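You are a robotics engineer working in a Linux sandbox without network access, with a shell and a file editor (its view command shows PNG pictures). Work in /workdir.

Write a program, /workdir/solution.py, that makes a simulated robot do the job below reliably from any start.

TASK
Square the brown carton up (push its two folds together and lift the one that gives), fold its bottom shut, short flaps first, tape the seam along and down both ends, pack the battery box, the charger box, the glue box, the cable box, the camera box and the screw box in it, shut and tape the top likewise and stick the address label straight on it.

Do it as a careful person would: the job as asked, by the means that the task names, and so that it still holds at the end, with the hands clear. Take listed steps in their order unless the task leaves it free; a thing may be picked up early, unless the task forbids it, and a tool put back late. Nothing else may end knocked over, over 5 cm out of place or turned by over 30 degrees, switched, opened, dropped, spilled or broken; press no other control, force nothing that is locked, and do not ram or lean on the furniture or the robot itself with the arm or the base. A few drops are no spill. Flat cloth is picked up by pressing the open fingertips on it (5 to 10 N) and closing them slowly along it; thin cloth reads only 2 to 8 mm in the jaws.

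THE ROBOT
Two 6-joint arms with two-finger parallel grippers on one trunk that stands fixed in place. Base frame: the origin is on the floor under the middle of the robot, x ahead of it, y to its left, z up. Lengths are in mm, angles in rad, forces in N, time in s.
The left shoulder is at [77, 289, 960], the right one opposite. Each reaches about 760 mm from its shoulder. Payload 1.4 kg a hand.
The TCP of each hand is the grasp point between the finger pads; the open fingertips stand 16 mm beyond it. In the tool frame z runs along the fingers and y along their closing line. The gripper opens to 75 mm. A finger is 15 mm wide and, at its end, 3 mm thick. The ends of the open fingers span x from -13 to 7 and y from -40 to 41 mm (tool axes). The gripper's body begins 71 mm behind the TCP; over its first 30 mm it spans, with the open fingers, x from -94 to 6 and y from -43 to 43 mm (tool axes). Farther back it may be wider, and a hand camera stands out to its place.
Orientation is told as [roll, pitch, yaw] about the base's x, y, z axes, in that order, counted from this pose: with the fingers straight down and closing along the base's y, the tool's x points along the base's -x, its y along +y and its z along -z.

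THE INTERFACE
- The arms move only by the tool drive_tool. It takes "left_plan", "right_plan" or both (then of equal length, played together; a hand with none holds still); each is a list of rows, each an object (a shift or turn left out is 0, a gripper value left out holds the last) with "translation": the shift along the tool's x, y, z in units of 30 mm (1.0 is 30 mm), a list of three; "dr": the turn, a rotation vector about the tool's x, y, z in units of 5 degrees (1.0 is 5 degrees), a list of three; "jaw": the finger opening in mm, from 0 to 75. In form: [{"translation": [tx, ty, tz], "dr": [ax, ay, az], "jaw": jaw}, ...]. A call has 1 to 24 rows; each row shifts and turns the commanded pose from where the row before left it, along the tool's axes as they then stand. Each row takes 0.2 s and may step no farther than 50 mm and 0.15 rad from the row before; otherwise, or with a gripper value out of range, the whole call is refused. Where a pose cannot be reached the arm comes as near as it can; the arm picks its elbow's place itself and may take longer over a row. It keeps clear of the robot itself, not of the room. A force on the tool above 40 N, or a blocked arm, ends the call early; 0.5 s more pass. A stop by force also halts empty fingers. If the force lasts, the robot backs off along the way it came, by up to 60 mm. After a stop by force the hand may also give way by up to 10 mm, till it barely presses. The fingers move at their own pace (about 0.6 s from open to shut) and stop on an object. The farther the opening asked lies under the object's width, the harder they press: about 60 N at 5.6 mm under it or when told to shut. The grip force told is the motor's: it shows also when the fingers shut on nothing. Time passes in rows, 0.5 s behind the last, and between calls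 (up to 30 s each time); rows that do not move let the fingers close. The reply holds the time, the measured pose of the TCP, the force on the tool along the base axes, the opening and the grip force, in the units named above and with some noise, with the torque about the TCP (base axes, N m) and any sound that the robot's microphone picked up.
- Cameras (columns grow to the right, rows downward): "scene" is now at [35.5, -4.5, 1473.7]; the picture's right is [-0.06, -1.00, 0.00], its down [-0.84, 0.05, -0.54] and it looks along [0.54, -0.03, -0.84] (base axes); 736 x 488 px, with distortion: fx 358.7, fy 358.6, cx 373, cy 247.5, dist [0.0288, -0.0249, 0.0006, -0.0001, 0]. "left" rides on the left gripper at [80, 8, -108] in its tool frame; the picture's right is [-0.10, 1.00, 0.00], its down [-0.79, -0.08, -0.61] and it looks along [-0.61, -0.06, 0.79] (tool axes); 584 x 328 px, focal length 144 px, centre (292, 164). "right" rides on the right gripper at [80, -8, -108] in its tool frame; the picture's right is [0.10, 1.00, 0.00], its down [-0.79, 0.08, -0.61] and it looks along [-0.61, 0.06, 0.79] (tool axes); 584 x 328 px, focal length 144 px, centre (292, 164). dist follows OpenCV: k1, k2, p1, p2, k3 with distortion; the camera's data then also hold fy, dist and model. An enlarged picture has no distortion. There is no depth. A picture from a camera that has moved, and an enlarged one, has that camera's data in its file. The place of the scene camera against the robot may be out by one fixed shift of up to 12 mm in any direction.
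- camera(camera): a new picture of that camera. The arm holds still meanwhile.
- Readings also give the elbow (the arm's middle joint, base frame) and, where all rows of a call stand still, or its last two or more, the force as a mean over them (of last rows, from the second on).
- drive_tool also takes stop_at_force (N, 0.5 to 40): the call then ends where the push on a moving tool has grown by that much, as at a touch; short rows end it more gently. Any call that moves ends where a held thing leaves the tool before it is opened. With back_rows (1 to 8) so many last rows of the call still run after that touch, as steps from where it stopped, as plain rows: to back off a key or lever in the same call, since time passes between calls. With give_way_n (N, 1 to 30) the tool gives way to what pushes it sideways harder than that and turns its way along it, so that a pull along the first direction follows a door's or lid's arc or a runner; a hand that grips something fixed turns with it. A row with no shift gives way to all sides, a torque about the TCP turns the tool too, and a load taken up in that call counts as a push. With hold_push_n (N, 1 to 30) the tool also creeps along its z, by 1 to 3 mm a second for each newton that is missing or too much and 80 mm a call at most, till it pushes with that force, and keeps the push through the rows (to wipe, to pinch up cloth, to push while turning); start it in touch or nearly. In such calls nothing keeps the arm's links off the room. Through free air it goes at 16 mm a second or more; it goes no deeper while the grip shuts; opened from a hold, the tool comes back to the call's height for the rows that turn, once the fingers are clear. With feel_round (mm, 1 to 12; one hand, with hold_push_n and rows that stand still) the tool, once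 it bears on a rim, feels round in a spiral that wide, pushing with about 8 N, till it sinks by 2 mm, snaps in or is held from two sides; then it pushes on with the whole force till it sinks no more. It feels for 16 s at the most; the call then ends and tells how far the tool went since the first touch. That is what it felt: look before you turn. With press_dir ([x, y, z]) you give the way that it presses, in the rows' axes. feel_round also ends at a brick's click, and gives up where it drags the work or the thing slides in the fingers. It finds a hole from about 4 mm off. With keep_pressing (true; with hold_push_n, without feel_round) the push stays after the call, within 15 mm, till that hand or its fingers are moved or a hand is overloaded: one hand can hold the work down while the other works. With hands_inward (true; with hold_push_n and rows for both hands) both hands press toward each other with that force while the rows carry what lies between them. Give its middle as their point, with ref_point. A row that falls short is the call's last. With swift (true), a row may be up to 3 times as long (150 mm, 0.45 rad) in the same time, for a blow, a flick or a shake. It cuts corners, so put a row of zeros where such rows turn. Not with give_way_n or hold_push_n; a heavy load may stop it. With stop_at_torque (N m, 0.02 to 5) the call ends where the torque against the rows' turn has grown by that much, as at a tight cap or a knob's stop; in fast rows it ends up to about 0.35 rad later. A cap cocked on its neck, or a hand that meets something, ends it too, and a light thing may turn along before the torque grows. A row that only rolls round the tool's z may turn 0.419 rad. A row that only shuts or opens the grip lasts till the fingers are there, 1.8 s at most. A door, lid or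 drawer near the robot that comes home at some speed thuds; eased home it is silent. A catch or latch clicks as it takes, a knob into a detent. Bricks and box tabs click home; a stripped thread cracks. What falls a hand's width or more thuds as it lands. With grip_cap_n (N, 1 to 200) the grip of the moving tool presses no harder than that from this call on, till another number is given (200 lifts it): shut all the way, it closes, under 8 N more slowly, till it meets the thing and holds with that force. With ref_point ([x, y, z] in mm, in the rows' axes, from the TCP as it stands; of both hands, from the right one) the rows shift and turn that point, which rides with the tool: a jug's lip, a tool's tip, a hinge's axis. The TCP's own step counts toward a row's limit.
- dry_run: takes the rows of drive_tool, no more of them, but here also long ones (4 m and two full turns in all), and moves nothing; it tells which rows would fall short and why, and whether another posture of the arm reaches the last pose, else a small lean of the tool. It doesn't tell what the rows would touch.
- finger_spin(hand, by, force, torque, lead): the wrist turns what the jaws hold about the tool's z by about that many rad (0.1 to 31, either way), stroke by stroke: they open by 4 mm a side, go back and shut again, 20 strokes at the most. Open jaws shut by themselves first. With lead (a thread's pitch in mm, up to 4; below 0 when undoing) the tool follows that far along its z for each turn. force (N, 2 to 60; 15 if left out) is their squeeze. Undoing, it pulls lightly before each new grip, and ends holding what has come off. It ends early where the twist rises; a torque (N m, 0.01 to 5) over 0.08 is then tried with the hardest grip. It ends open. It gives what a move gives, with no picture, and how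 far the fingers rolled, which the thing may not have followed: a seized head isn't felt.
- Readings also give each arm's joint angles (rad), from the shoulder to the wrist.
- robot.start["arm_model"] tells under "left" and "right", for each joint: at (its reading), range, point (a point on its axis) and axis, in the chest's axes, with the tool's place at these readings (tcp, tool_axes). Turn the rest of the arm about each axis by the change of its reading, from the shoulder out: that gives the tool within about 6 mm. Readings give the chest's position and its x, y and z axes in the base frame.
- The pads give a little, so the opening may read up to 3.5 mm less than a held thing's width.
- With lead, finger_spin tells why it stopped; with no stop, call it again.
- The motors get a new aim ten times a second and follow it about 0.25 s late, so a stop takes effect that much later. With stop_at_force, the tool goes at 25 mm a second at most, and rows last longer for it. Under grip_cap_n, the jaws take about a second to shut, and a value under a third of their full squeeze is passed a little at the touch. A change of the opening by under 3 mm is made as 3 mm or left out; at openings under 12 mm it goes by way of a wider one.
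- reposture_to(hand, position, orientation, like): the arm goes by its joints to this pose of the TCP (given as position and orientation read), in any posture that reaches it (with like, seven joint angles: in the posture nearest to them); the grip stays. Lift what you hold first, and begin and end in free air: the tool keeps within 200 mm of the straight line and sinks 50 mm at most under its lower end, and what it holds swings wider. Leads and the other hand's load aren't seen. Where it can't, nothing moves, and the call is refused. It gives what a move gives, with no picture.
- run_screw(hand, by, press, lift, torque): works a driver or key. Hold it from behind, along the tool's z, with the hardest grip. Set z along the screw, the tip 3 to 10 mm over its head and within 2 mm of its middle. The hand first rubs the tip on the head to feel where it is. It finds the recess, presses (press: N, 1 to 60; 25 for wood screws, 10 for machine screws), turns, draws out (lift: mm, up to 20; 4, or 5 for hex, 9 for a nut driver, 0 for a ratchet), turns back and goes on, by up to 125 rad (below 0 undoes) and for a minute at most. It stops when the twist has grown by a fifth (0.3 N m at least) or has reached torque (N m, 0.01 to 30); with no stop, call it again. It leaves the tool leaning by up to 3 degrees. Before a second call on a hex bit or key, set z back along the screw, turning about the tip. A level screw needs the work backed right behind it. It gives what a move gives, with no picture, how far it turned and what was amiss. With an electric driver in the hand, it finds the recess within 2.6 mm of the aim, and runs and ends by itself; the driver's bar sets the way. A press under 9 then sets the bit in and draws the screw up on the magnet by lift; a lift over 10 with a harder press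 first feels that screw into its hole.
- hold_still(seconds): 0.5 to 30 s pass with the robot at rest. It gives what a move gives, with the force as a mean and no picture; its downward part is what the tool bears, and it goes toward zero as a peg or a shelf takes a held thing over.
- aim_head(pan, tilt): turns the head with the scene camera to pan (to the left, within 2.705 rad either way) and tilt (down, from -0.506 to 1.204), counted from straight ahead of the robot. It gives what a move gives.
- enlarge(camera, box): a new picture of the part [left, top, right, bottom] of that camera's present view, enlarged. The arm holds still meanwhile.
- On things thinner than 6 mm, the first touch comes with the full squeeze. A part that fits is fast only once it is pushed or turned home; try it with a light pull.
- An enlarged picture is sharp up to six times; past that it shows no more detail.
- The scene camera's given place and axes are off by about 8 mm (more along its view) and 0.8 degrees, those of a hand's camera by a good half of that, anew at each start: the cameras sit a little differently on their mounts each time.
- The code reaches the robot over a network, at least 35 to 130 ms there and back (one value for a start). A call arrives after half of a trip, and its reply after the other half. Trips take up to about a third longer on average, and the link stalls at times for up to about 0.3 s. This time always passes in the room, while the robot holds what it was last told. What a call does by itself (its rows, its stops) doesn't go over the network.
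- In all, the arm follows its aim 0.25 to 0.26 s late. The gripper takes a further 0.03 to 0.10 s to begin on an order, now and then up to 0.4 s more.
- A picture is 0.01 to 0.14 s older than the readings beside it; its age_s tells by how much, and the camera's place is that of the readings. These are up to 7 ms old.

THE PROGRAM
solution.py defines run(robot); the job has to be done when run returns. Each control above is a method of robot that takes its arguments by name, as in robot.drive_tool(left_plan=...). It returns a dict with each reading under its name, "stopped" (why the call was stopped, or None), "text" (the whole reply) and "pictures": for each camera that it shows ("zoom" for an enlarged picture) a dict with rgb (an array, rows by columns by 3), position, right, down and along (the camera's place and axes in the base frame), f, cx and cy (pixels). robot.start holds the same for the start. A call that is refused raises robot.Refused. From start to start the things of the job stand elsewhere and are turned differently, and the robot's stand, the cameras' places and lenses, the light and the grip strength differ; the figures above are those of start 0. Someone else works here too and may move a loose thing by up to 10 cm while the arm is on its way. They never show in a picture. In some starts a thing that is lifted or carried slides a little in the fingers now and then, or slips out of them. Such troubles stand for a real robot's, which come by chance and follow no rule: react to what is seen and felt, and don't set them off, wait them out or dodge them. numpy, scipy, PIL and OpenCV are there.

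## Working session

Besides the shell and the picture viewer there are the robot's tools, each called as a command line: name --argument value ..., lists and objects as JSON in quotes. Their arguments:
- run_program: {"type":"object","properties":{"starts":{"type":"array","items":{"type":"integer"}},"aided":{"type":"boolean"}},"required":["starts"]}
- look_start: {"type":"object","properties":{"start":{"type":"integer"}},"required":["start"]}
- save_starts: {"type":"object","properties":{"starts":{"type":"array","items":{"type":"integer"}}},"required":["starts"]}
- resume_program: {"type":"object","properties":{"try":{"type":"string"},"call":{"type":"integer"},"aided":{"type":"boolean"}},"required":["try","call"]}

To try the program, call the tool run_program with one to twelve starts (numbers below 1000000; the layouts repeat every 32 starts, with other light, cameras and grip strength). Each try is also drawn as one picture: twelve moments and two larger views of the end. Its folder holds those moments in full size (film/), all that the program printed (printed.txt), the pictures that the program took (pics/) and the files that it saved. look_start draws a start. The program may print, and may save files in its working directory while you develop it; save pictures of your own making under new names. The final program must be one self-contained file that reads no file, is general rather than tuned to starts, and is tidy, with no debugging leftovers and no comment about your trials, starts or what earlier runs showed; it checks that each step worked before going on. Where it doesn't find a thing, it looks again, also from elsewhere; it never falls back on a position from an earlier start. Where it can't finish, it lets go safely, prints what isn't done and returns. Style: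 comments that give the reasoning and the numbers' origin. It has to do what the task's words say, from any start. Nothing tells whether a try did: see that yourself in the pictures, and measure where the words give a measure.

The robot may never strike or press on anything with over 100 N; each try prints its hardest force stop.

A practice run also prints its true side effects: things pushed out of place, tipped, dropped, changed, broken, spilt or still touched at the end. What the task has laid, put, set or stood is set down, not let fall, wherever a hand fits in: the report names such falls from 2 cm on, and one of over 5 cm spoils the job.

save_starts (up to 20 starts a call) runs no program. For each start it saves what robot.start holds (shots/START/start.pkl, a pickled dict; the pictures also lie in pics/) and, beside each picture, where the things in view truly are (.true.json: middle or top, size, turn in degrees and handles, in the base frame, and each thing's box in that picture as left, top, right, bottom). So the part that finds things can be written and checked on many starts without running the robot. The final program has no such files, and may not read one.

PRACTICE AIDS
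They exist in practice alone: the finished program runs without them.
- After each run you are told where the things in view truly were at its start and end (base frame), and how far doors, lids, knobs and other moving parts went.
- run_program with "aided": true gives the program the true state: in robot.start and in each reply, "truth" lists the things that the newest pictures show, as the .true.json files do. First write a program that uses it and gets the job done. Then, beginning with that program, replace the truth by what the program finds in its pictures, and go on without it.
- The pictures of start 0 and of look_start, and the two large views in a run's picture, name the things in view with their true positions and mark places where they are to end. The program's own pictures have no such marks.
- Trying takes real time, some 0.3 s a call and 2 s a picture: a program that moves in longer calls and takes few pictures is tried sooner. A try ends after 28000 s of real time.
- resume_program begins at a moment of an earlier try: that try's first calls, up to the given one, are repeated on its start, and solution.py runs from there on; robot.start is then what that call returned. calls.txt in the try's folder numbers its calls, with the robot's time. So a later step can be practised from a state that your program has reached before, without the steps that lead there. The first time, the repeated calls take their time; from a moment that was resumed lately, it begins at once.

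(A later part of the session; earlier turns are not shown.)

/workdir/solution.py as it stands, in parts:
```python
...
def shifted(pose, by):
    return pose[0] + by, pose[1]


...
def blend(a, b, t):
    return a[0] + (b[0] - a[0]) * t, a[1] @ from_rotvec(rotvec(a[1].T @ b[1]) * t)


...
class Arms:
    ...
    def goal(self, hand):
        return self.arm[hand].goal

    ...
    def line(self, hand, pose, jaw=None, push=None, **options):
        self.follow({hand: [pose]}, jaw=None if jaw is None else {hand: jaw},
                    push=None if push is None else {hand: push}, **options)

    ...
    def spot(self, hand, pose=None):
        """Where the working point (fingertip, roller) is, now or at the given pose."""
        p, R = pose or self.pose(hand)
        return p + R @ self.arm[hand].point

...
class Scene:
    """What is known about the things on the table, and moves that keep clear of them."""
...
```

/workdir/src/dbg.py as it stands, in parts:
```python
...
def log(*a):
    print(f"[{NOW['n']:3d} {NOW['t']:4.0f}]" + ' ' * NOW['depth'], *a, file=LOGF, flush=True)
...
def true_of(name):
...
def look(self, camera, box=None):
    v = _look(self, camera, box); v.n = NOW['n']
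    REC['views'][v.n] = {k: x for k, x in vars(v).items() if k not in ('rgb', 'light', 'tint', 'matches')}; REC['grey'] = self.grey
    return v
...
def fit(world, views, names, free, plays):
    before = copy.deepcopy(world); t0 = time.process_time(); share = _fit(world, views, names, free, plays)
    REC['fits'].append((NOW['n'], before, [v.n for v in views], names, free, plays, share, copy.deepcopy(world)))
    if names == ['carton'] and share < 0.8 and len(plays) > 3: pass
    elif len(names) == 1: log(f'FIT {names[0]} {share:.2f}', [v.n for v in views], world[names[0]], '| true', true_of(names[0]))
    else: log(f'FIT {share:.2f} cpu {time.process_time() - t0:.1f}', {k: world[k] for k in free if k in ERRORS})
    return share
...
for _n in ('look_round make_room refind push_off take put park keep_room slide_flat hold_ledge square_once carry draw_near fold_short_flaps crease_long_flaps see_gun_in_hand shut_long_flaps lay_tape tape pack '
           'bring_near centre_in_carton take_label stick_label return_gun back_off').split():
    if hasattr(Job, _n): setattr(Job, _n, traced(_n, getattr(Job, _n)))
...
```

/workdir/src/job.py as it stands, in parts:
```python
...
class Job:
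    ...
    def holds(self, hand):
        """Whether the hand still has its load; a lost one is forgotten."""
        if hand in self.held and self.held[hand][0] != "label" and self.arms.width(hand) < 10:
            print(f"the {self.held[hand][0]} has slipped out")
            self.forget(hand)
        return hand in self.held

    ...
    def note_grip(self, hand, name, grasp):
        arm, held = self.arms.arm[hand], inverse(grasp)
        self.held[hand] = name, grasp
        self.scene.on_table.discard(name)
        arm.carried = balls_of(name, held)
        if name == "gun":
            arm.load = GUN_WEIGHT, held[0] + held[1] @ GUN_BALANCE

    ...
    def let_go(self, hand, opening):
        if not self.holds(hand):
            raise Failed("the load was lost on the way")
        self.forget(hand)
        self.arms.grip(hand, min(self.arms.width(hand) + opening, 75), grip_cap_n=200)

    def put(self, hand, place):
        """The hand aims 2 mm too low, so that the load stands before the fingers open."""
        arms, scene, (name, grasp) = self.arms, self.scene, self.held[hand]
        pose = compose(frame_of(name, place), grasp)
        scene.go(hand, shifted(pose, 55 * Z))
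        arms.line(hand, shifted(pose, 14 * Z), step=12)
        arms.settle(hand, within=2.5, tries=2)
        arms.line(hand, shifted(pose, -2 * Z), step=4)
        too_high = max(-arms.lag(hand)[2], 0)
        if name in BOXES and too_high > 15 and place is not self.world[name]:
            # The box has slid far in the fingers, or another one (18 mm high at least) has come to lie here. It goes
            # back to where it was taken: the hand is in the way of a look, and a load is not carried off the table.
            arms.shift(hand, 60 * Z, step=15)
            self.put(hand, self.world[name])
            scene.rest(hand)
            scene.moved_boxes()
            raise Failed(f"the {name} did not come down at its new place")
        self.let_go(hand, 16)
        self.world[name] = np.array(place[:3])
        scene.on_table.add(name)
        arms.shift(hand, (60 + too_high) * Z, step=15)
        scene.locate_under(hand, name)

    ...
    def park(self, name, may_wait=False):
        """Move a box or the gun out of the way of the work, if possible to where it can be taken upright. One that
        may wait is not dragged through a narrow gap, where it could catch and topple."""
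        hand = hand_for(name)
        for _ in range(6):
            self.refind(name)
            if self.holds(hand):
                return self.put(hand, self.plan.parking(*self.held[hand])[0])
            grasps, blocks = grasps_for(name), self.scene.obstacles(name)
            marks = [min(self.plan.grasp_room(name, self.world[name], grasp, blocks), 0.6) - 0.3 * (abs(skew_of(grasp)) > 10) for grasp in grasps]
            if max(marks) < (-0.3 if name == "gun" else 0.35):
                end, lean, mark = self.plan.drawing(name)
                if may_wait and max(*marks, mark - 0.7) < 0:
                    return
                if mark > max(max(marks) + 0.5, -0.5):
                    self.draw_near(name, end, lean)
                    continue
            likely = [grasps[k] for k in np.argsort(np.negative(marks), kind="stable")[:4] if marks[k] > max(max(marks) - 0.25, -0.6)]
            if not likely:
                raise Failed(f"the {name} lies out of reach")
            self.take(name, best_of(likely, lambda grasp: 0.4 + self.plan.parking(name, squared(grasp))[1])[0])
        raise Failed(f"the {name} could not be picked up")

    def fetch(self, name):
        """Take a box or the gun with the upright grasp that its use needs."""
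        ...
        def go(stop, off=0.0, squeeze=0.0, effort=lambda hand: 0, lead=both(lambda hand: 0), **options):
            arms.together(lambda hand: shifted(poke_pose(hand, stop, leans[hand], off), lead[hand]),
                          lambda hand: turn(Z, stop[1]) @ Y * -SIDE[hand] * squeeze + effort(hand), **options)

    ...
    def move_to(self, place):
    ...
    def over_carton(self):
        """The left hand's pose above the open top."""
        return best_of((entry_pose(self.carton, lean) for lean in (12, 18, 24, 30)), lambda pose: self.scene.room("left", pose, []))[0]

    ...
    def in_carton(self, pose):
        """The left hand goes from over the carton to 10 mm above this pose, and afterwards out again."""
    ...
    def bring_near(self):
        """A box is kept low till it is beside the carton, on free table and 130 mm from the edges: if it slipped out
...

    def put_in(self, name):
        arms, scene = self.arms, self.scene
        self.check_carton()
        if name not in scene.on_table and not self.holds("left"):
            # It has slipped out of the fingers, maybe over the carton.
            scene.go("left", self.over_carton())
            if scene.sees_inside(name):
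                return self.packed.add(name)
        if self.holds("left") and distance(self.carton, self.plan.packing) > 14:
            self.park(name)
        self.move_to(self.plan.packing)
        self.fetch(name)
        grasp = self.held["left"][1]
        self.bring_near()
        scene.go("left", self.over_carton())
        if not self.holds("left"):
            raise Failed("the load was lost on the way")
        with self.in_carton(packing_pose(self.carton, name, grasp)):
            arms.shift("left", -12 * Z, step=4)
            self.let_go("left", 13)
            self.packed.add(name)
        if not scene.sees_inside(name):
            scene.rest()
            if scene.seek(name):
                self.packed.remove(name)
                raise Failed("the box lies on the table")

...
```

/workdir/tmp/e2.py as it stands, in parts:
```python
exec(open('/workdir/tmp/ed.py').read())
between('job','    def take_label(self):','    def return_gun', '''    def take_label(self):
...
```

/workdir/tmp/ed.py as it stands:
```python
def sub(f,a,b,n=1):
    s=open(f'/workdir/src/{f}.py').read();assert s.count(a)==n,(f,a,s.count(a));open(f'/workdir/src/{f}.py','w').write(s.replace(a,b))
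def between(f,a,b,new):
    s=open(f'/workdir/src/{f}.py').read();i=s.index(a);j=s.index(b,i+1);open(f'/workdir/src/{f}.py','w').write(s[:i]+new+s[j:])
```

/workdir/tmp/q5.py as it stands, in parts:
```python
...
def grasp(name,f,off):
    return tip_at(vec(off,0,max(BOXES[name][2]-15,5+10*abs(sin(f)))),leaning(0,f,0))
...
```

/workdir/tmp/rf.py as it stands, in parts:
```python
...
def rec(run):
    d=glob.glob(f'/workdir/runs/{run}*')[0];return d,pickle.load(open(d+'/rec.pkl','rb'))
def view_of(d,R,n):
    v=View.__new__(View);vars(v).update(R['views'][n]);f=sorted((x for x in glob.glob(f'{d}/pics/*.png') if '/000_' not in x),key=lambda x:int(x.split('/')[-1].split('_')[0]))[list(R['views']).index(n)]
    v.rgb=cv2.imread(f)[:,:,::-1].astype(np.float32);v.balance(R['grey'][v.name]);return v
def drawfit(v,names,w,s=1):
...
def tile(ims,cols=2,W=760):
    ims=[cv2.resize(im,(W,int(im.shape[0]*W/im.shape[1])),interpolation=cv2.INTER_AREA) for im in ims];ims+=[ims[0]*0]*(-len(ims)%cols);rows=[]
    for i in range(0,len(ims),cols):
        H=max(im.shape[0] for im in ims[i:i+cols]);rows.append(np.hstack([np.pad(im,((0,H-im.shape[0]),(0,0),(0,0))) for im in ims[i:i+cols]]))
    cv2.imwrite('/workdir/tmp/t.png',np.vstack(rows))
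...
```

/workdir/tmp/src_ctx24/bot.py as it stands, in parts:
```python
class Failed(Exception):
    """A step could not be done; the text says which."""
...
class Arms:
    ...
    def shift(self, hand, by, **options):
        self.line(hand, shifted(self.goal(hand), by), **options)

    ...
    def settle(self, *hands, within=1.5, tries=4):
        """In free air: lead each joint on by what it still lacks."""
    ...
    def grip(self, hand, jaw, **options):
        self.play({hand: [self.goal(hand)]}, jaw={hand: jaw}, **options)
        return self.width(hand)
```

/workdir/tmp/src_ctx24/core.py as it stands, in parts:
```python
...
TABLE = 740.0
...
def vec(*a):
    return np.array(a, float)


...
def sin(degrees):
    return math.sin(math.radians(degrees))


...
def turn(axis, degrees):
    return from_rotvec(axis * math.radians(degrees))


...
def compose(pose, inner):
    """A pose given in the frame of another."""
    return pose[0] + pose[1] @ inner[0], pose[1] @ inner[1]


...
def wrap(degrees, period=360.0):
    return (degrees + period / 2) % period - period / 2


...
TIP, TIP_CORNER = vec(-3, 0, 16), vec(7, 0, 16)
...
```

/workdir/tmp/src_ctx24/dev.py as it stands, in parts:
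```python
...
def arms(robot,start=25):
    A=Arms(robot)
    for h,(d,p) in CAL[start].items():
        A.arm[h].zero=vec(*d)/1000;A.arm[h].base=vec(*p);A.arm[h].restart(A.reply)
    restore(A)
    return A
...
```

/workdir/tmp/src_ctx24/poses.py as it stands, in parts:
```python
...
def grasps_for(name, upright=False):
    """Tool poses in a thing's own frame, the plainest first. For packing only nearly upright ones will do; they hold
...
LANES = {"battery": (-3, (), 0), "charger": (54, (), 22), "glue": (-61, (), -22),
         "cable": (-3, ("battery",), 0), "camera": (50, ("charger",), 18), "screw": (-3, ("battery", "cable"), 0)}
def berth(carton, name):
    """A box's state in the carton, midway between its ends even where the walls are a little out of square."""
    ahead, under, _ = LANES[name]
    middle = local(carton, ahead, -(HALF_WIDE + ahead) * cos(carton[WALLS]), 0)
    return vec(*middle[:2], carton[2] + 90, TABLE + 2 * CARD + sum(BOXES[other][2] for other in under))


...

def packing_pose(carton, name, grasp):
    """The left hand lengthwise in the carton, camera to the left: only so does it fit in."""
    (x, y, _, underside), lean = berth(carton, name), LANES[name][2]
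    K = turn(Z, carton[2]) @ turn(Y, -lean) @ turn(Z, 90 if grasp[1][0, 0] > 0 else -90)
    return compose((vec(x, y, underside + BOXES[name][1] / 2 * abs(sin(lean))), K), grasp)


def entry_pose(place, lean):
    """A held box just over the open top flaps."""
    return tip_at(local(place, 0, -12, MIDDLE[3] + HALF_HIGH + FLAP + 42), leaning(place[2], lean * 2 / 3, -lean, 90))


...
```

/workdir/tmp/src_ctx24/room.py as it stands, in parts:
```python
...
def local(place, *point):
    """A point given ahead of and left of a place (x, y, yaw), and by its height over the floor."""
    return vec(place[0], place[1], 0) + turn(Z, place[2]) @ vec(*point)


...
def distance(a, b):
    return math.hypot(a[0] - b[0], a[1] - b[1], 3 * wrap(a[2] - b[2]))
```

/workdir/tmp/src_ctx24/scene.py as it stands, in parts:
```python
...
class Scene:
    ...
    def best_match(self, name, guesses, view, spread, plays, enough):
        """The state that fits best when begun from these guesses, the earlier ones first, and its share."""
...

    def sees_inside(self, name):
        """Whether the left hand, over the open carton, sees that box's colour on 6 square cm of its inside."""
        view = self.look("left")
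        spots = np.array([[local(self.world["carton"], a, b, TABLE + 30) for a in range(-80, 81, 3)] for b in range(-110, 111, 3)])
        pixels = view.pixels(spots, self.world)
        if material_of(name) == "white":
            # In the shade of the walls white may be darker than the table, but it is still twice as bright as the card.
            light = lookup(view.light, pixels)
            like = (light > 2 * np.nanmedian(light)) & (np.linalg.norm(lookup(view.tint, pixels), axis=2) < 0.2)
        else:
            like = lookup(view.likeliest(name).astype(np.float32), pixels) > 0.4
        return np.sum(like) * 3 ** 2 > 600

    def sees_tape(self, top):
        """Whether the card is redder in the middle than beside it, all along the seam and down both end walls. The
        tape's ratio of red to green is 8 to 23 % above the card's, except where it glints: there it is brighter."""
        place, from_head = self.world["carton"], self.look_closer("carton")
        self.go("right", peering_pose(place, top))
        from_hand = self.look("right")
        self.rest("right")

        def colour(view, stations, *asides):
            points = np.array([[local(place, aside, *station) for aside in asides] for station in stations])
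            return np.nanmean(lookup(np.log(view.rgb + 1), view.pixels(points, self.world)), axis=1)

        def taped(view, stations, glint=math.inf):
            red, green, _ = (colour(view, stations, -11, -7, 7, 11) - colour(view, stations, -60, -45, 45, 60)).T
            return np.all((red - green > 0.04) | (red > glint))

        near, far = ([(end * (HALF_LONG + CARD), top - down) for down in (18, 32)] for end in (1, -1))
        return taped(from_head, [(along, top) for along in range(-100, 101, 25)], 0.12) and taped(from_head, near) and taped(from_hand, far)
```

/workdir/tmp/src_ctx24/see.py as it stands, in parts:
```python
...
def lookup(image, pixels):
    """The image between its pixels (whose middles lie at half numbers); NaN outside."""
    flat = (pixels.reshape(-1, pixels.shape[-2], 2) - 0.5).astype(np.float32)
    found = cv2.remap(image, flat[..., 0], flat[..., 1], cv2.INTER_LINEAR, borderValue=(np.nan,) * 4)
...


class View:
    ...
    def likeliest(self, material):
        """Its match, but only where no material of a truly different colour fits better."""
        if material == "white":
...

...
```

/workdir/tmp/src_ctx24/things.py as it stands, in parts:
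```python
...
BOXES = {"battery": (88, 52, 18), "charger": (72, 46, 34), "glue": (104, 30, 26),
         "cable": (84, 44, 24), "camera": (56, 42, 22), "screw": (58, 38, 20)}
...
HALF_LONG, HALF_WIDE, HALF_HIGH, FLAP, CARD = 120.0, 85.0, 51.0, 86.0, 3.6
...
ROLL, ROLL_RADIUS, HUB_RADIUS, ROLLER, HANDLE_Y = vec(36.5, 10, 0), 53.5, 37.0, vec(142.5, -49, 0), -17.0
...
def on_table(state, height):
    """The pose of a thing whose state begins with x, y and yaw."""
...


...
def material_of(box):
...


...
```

```bash
cd /workdir && f=runs/138_start1125/log.txt; grep -m1 PLAN $f; grep -m1 "\] gun" $f; grep -B12 -m1 "EXC lay_tape\|EXC tape" $f | cut -c1-190; n=$(grep -n '===== tape the top' $f | cut -d: -f1); sed -n "$n,+400p" $f | grep "> \|EXC\|FIT gun" | cut -c1-120 | awk '/lay_tape/{exit} {print}' | head -70
```

```text
[ 48   81] PLAN [385. -50.   0.] [410. -85.  44.] [370. -35.   0.] [ 440. -260.   -8.] table [  231. -1001.   851.   329.] board [ 724.5 -359.5   -0.4]
[ 48   81] gun [ 431.8 -715.2   -4.3] None
[353  611]  m20 l:[151 540 984] lag[0 2 0] P[0 0 0] w0 
[353  611]  > put right [ 283.  -761.1    5.3]
[354  618]   m24 r:[ 300 -131 1010] lag[ 129 -665 -186] P[0 0 0] w22 
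[355  624]   m24 r:[ 446 -228 1027] lag[ -17 -569 -203] P[0 0 0] w22 
[356  629]   m24 r:[ 457 -665 1063] lag[ -28 -132 -239] P[0 0 0] w22 
[357  632]   m14 r:[ 429 -804  825] lag[ 0  7 -1] P[0 0 0] w22 
[358  634]   m4 r:[ 428 -802  785] lag[ 1  5 -2] P[0 0 0] w22 
[359  634]   m1 r:[ 430 -795  777] lag[-1 -2  6] P[0 0 0] w22 
[360  635]   m1 r:[ 429 -799  785] lag[ 0  2 -2] P[0 0 0] w22 
[361  637]   m4 r:[ 430 -797  777] lag[ -1   1 -10] P[0 0 0] w22 
[364  639]   m1 r:[ 224 -782  743] lag[0 0 0] P[0 0 0] w38 
[364  639]   EXC put Failed('a move was cut short (stopped in row 1 (right hand): the force on the tool passed its limit at 40 N (the readings are from after the stop); the commanded pose is
[364  639]  EXC tape Failed('a move was cut short (stopped in row 1 (right hand): the force on the tool passed its limit at 40 N (the readings are from after the stop); the commanded pose is
[626 1087] > tape
[627 1087]  > carry
[627 1087]   > keep_room
[627 1087]    > refind gun
[640 1114]  > refind gun
[640 1114]  > take gun
[642 1118]   FIT gun 0.45 [642] [ 342.8 -715.2  220.9] | true None
[642 1118]   FIT gun 0.50 [642] [ 335.1 -711.2  234. ] | true None
[642 1118]   FIT gun 0.48 [642] [ 347.8 -719.3  211. ] | true None
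[642 1118]   FIT gun 0.49 [642] [ 333.7 -710.7  236.2] | true None
[642 1118]   FIT gun 0.44 [642] [ 354.2 -725.4  199.6] | true None
[642 1118]   FIT gun 0.49 [642] [ 326.3 -709.1  247.4] | true None
[642 1118]   FIT gun 0.45 [642] [ 356.3 -731.   189.1] | true None
[642 1118]   FIT gun 0.44 [642] [ 319.2 -708.9  258. ] | true None
[642 1118]   FIT gun 0.40 [642] [ 360.8 -738.6  179.1] | true None
[642 1118]  > refind gun
[642 1118]  > take gun
[644 1120]   FIT gun 0.50 [644] [ 333.6 -712.8  231.7] | true None
[644 1120]   FIT gun 0.53 [644] [ 325.7 -710.5  244. ] | true None
[644 1120]   FIT gun 0.53 [644] [ 340.2 -716.4  220.4] | true None
[644 1120]   FIT gun 0.53 [644] [ 317.8 -709.8  256. ] | true None
[644 1120]   FIT gun 0.54 [644] [ 345.1 -720.1  211.6] | true None
[644 1120]   FIT gun 0.51 [644] [ 314.9 -709.9  259.9] | true None
[644 1120]   FIT gun 0.49 [644] [ 348.8 -724.9  201.6] | true None
[644 1120]   FIT gun 0.48 [644] [ 307.2 -711.5  271.8] | true None
[644 1120]   FIT gun 0.49 [644] [ 352.  -728.9  194.6] | true None
[644 1120]  > refind gun
[644 1120]  > take gun
[646 1123]   FIT gun 0.43 [646] [ 347.2 -718.9  213.3] | true None
[646 1123]   FIT gun 0.45 [646] [ 341.  -714.2  226.2] | true None
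[646 1123]   FIT gun 0.42 [646] [ 354.1 -726.   199.4] | true None
[646 1123]   FIT gun 0.43 [646] [ 333.5 -711.1  237.8] | true None
[646 1123]   FIT gun 0.47 [646] [ 356.1 -729.4  193.3] | true None
[646 1123]   FIT gun 0.43 [646] [ 330.4 -710.4  242.3] | true None
[646 1123]   FIT gun 0.42 [646] [ 360.8 -738.8  181.4] | true None
[646 1123]   FIT gun 0.41 [646] [ 323.6 -709.4  251.5] | true None
[646 1123]   FIT gun 0.40 [646] [ 361.7 -743.1  173. ] | true None
[646 1123]  > refind gun
[646 1123]  > park gun
[646 1123]   > refind gun
[646 1123]   > take gun
[649 1132]    FIT gun 0.23 [649] [ 349.3 -733.3  193.3] | true None
[649 1132]    FIT gun 0.22 [649] [ 345.7 -727.9  203.1] | true None
[649 1132]    FIT gun 0.22 [649] [ 351.9 -739.2  183.5] | true None
[649 1132]    FIT gun 0.23 [649] [ 341.3 -723.1  213.1] | true None
[649 1132]    FIT gun 0.20 [649] [ 353.3 -745.5  173.6] | true None
[649 1132]    FIT gun 0.22 [649] [ 336.1 -719.3  222.4] | true None
[649 1132]    FIT gun 0.24 [649] [ 354.  -751.7  164.1] | true None
[649 1132]    FIT gun 0.22 [649] [ 330.4 -716.4  232.4] | true None
[649 1132]    FIT gun 0.21 [649] [ 353.4 -758.3  154.3] | true None
[653 1136]    FIT gun 0.79 [653] [ 292.7 -775.5   40.7] | true None
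[653 1136]    FIT gun 0.79 [653] [ 292.7 -775.5   40.7] | true None
[653 1136]   > refind gun
[653 1136]   > take gun
[655 1140]    FIT gun 0.39 [655] [ 300.5 -786.6   40.6] | true None
[655 1140]    FIT gun 0.38 [655] [ 304.3 -788.9   47.3] | true None
[655 1140]    FIT gun 0.39 [655] [ 295.4 -782.    30.1] | true None
[655 1140]    FIT gun 0.41 [655] [ 313.5 -792.2   61.8] | true None
[655 1140]    FIT gun 0.39 [655] [ 293.3 -779.8   25.5] | true None
[655 1140]    FIT gun 0.40 [655] [ 317.8 -793.    68.5] | true None
[655 1140]    FIT gun 0.55 [655] [ 286.1 -768.5    5.6] | true None
[655 1140]    FIT gun 0.41 [655] [ 324.8 -793.2   79.4] | true None
[655 1140]    FIT gun 0.56 [655] [ 285.9 -768.4    5.5] | true None
[655 1140]   > refind gun
[655 1140]   > take gun
[658 1147]    FIT gun 0.69 [658] [ 295.1 -759.1    7.5] | true None
[658 1147]   > refind gun
[658 1147]   > take gun
[661 1155]    FIT gun 0.55 [661] [ 282.3 -762.4    6.7] | true None
[661 1155]    FIT gun 0.42 [661] [ 286.2 -766.5   16.6] | true None
```

```bash
cd /workdir && grep -n "^SEEN\|GLIMPSED =" src/*.py; cat > tmp/gunall.py <<'E'
__name__='x'
exec(open('/workdir/tmp/rf.py').read())
d,R=rec('138_start1125'); ims=[]
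for N in (642,644,646,649,655):
    n,w,vs,names,free,plays,share,after=[f for f in R['fits'] if f[0]==N][0]
    v=view_of(d,R,vs[0]); before=w['gun']; out=[]
    for turned in range(0,360,20):
        t={**w,'gun':vec(*(local(before,*ROLL)-turn(Z,before[2]+turned)@ROLL)[:2],before[2]+turned)}
        s=fit(t,[v],names,free,plays); out.append((round(s,2),round(wrap(t['gun'][2])),t))
    out.sort(key=lambda o:-o[0]); print(N,[o[:2] for o in out[:5]]); ims.append(drawfit(v,names,out[0][2],1))
tile(ims[:4],2,600)
E
python3 -W ignore tmp/gunall.py
```

```text
src/scene.py:15:SEEN, GLIMPSED = 0.5, 0.4
642 [(0.62, -23), (0.61, -4), (0.59, 75), (0.58, 32), (0.57, 29)]
644 [(0.72, 52), (0.71, -8), (0.71, 13), (0.69, 34), (0.65, 96)]
646 [(0.62, -6), (0.61, -26), (0.6, 70), (0.59, -46), (0.59, 14)]
649 [(0.42, 13), (0.37, -7), (0.35, -48), (0.34, -27), (0.34, 34)]
655 [(0.56, -175), (0.56, -152), (0.56, 5), (0.55, -126), (0.55, -96)]
```

View /workdir/tmp/t.png

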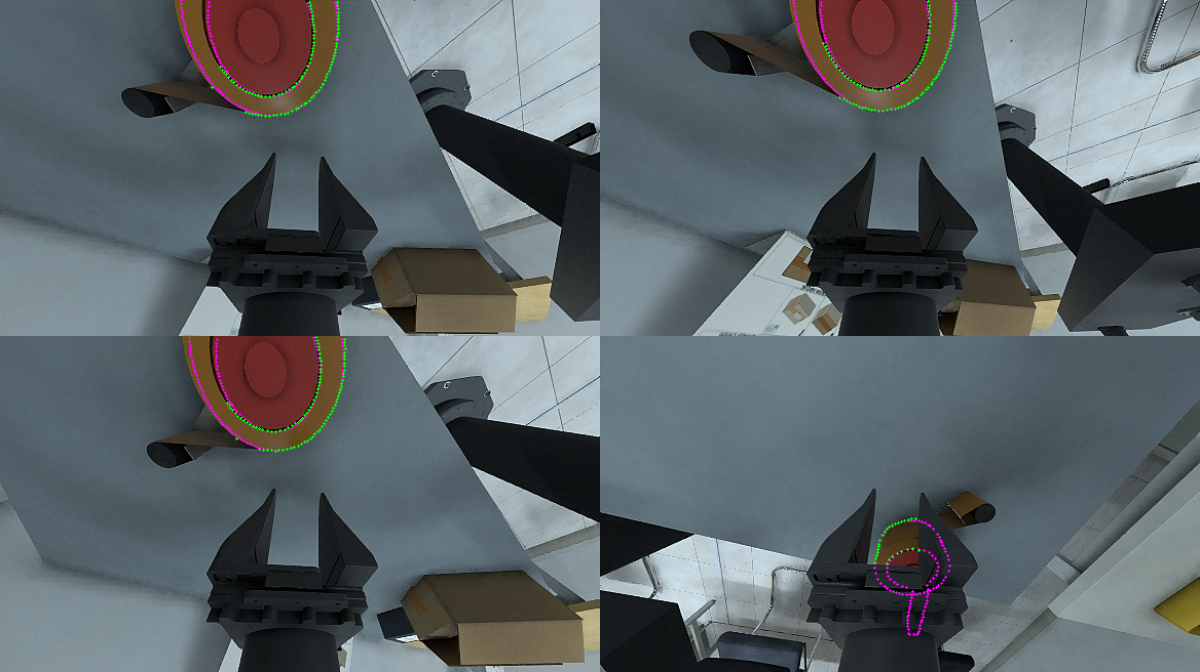

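```bash
cd /workdir && cp -r src tmp/src_ctx24b && python3 - <<'E'
exec(open('/workdir/tmp/ed.py').read())
sub('job','''        self.let_go(hand, 16)
        self.world[name] = np.array(place[:3])
        scene.on_table.add(name)
''','''        if self.holds(hand):
            self.world[name] = np.array(place[:3])
            scene.on_table.add(name)
        self.let_go(hand, 16)
''')
between('scene','    def sees_inside(self, name):','    def sees_tape(self, top):','''    def patch_inside(self, name, view):
        """The spots inside the open carton, 3 mm apart, that show the colour of this box."""
        spots = np.array([[local(self.world["carton"], a, b, TABLE + 30) for a in range(-80, 81, 3)] for b in range(-110, 111, 3)])
        pixels = view.pixels(spots, self.world)
        if material_of(name) == "white":
            # In the shade of the walls white may be darker than the table, but it is still twice as bright as the card.
            light = lookup(view.light, pixels)
            return spots[(light > 2 * np.nanmedian(light)) & (np.linalg.norm(lookup(view.tint, pixels), axis=2) < 0.2)]
        return spots[lookup(view.likeliest(name).astype(np.float32), pixels) > 0.4]

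    def sees_inside(self, name):
        """Whether the left hand, over the open carton, sees 6 square cm of that box in it."""
        return len(self.patch_inside(name, self.look("left"))) * 3 ** 2 > 600

    def locate_inside(self, name, packed):
        """The state of a box that has fallen into the carton, on its floor or on packed ones, and its share."""
        view, carton = self.look("left"), self.world["carton"]
        place = self.patch_inside(name, view).mean(0)
        for _ in range(2):
            guesses = [vec(*place[:2], carton[2] + 90 + turned, resting_height(carton, place, packed)) for turned in (0, 30, -30, 60, -60, 90)]
            place, share = self.best_match(name, guesses, view, (15, 15, 12), (20, 10, 4), 0.8)
        return place, share

''')
between('poses','def packing_pose(carton, name, grasp):','def entry_pose(place, lean):','''def in_carton_frame(carton, place):
    """How far ahead of and left of the carton's middle a place is."""
    return (place[:2] - carton[:2]) @ turn(Z, carton[2])[:2, :2]


def resting_height(carton, place, packed):
    """The height at which a box comes to rest that falls into the carton at this place."""
    ahead = in_carton_frame(carton, place)[0]
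    under = [other for other in packed if abs(ahead - LANES[other][0]) < BOXES[other][1] / 2 + 5]
    return max([TABLE + 2 * CARD] + [berth(carton, other)[3] + BOXES[other][2] for other in under])


def packing_pose(carton, name, grasp, place=None):
    """The left hand lengthwise in the carton, camera to the left: only so does it fit in. Unless another place is
    given, the box is in its berth."""
    lean = LANES[name][2] if place is None else np.clip(0.4 * in_carton_frame(carton, place)[0], -22, 22)
    x, y, _, underside = berth(carton, name) if place is None else place
    K = turn(Z, carton[2]) @ turn(Y, -lean) @ turn(Z, 90 if grasp[1][0, 0] > 0 else -90)
    return compose((vec(x, y, underside + BOXES[name][1] / 2 * abs(sin(lean))), K), grasp)


''')
sub('job','''    def put_in(self, name):
''','''    def take_again(self, name):
        """A box that has fallen into the carton is gripped there, to be set down properly. False if it lies so that the
        hand, which has 15 mm of play between the carton's ends, cannot get at it."""
        arms, grasp, (length, width, _) = self.arms, grasps_for(name, upright=True)[0], BOXES[name]
        place, share = self.scene.locate_inside(name, self.packed)
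        ahead, along = in_carton_frame(self.carton, place)
        if share < 0.3 or abs(wrap(place[2] - self.carton[2] - 90, 180)) > 35 or abs(along - 18) > length / 2 + 15:
            return False
        place[:2] = local(self.carton, ahead, np.clip(along, -15, 15), 0)[:2]
        jaw = min(width + (28 if abs(ahead) < 30 else 14), 75)
        arms.grip("left", jaw)
        with self.in_carton(packing_pose(self.carton, name, grasp, place)):
            arms.settle("left", within=2, tries=2)
            arms.shift("left", -10 * Z, step=4)
            arms.grip("left", 0, grip_cap_n=40)
            if 10 < arms.grip("left", 0) < width + 8:
                self.note_grip("left", name, grasp)
            else:
                arms.grip("left", jaw, grip_cap_n=200)
        return self.holds("left")

    def put_in(self, name):
''')
between('job','''        if name not in scene.on_table and not self.holds("left"):
            # It has slipped''','''        if not self.holds("left"):
            raise Failed("the load was lost on the way")
        with self.in_carton(packing_pose(self.carton, name, grasp)):''','''        fell_in = False
        if name not in scene.on_table and not self.holds("left"):
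            # It has slipped out of the fingers, maybe over the carton.
            scene.go("left", self.over_carton())
            fell_in = scene.sees_inside(name)
        if fell_in and not any(self.take_again(name) for _ in range(2)):
            print(f"the {name} box has fallen into the carton and cannot be taken again")
            return self.packed.add(name)
        if not fell_in:
            if self.holds("left") and distance(self.carton, self.plan.packing) > 14:
                self.park(name)
            self.move_to(self.plan.packing)
            self.fetch(name)
            self.bring_near()
            scene.go("left", self.over_carton())
''')
sub('job','with self.in_carton(packing_pose(self.carton, name, grasp)):','with self.in_carton(packing_pose(self.carton, name, self.held["left"][1])):')
E
grep -n "def put_in" -A34 src/job.py; grep -n "def wrap" -A3 src/core.py; python3 -W ignore - <<'E'
exec(open('/workdir/tmp/v2.py').read())
c=np.r_[400,0,0,90]; g=grasps_for('battery',upright=True)[0]; p,R=packing_pose(c,'battery',g); print(p+R@TIP, R[:,0],R[:,2])
E
```

```text
753:    def put_in(self, name):
754-        arms, scene = self.arms, self.scene
755-        self.check_carton()
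756-        fell_in = False
757-        if name not in scene.on_table and not self.holds("left"):
758-            # It has slipped out of the fingers, maybe over the carton.
759-            scene.go("left", self.over_carton())
760-            fell_in = scene.sees_inside(name)
761-        if fell_in and not any(self.take_again(name) for _ in range(2)):
762-            print(f"the {name} box has fallen into the carton and cannot be taken again")
763-            return self.packed.add(name)
764-        if not fell_in:
765-            if self.holds("left") and distance(self.carton, self.plan.packing) > 14:
766-                self.park(name)
767-            self.move_to(self.plan.packing)
768-            self.fetch(name)
769-            self.bring_near()
770-            scene.go("left", self.over_carton())
771-        if not self.holds("left"):
772-            raise Failed("the load was lost on the way")
773-        with self.in_carton(packing_pose(self.carton, name, self.held["left"][1])):
774-            arms.shift("left", -12 * Z, step=4)
775-            self.let_go("left", 13)
776-            self.packed.add(name)
777-        if not scene.sees_inside(name):
778-            scene.rest()
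779-            if scene.seek(name):
780-                self.packed.remove(name)
781-                raise Failed("the box lies on the table")
782-
783-    def centre_in_carton(self, name):
784-        """A box that lies on others must keep clear of the short flaps; else it is taken again and slid to the middle."""
785-        arms, scene, grasp = self.arms, self.scene, grasps_for(name, upright=True)[0]
786-        for _ in range(2):
787-            self.check_carton()
73:def wrap(degrees, period=360.0):
74-    return (degrees + period / 2) % period - period / 2
75-
76-
[397.  -18.  753.9] [-0.   1.  -0.2] [ 0.  -0.2 -1. ]
```

```bash
cd /workdir && sed -i 's/abs(along - 18) > length \/ 2 + 15/abs(along + 18) > length \/ 2 + 10/' src/job.py && sed -i "s/'bring_near centre/'bring_near take_again centre/" src/dbg.py && cat > tmp/p_drop.py <<'E'

# probe: let boxes fall over the carton
import random
STOP_AFTER = 'fold the top flaps'
DROPS = {}
_in = Job.in_carton
def in_carton(self, pose):
    if not DROPS:
        random.seed(int(abs(self.world['gun'][0] * 1000)))
        names = random.sample(list(BOXES), 3)
        DROPS.update({n: n in names for n in BOXES})
    name = self.held.get('left', [None])[0]
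    if name and DROPS[name]:
        DROPS[name] = False
        t = random.choice((0, 0, 0.3, 0.5)); entry = self.arms.goal('left')
        self.arms.line('left', shifted(blend(entry, shifted(pose, 38 * Z), t), Y * (random.uniform(0, 50) if t == 0 else 0)), step=15)
        self.arms.grip('left', 75); self.arms.grip('left', 0)
        log('DROP', name, t, np.round(self.arms.spot('left')))
        raise Failed(f'probe drop {name} {t}')
    return _in(self, pose)
Job.in_carton = in_carton
_li = Scene.locate_inside
def locate_inside(self, name, packed):
    place, share = _li(self, name, packed); c = self.world['carton']
    log('INSIDE', name, in_carton_frame(c, place), round(wrap(place[2] - c[2] - 90, 180)), round(place[3]), f'{share:.2f}', '| true', true_of(name), TRUTH.get('inside', {}).get('top'))
    return place, share
Scene.locate_inside = locate_inside
E
./mk.sh src/dbg.py tmp/p_drop.py && python3 -m py_compile solution.py
```

```text
(no output)
```

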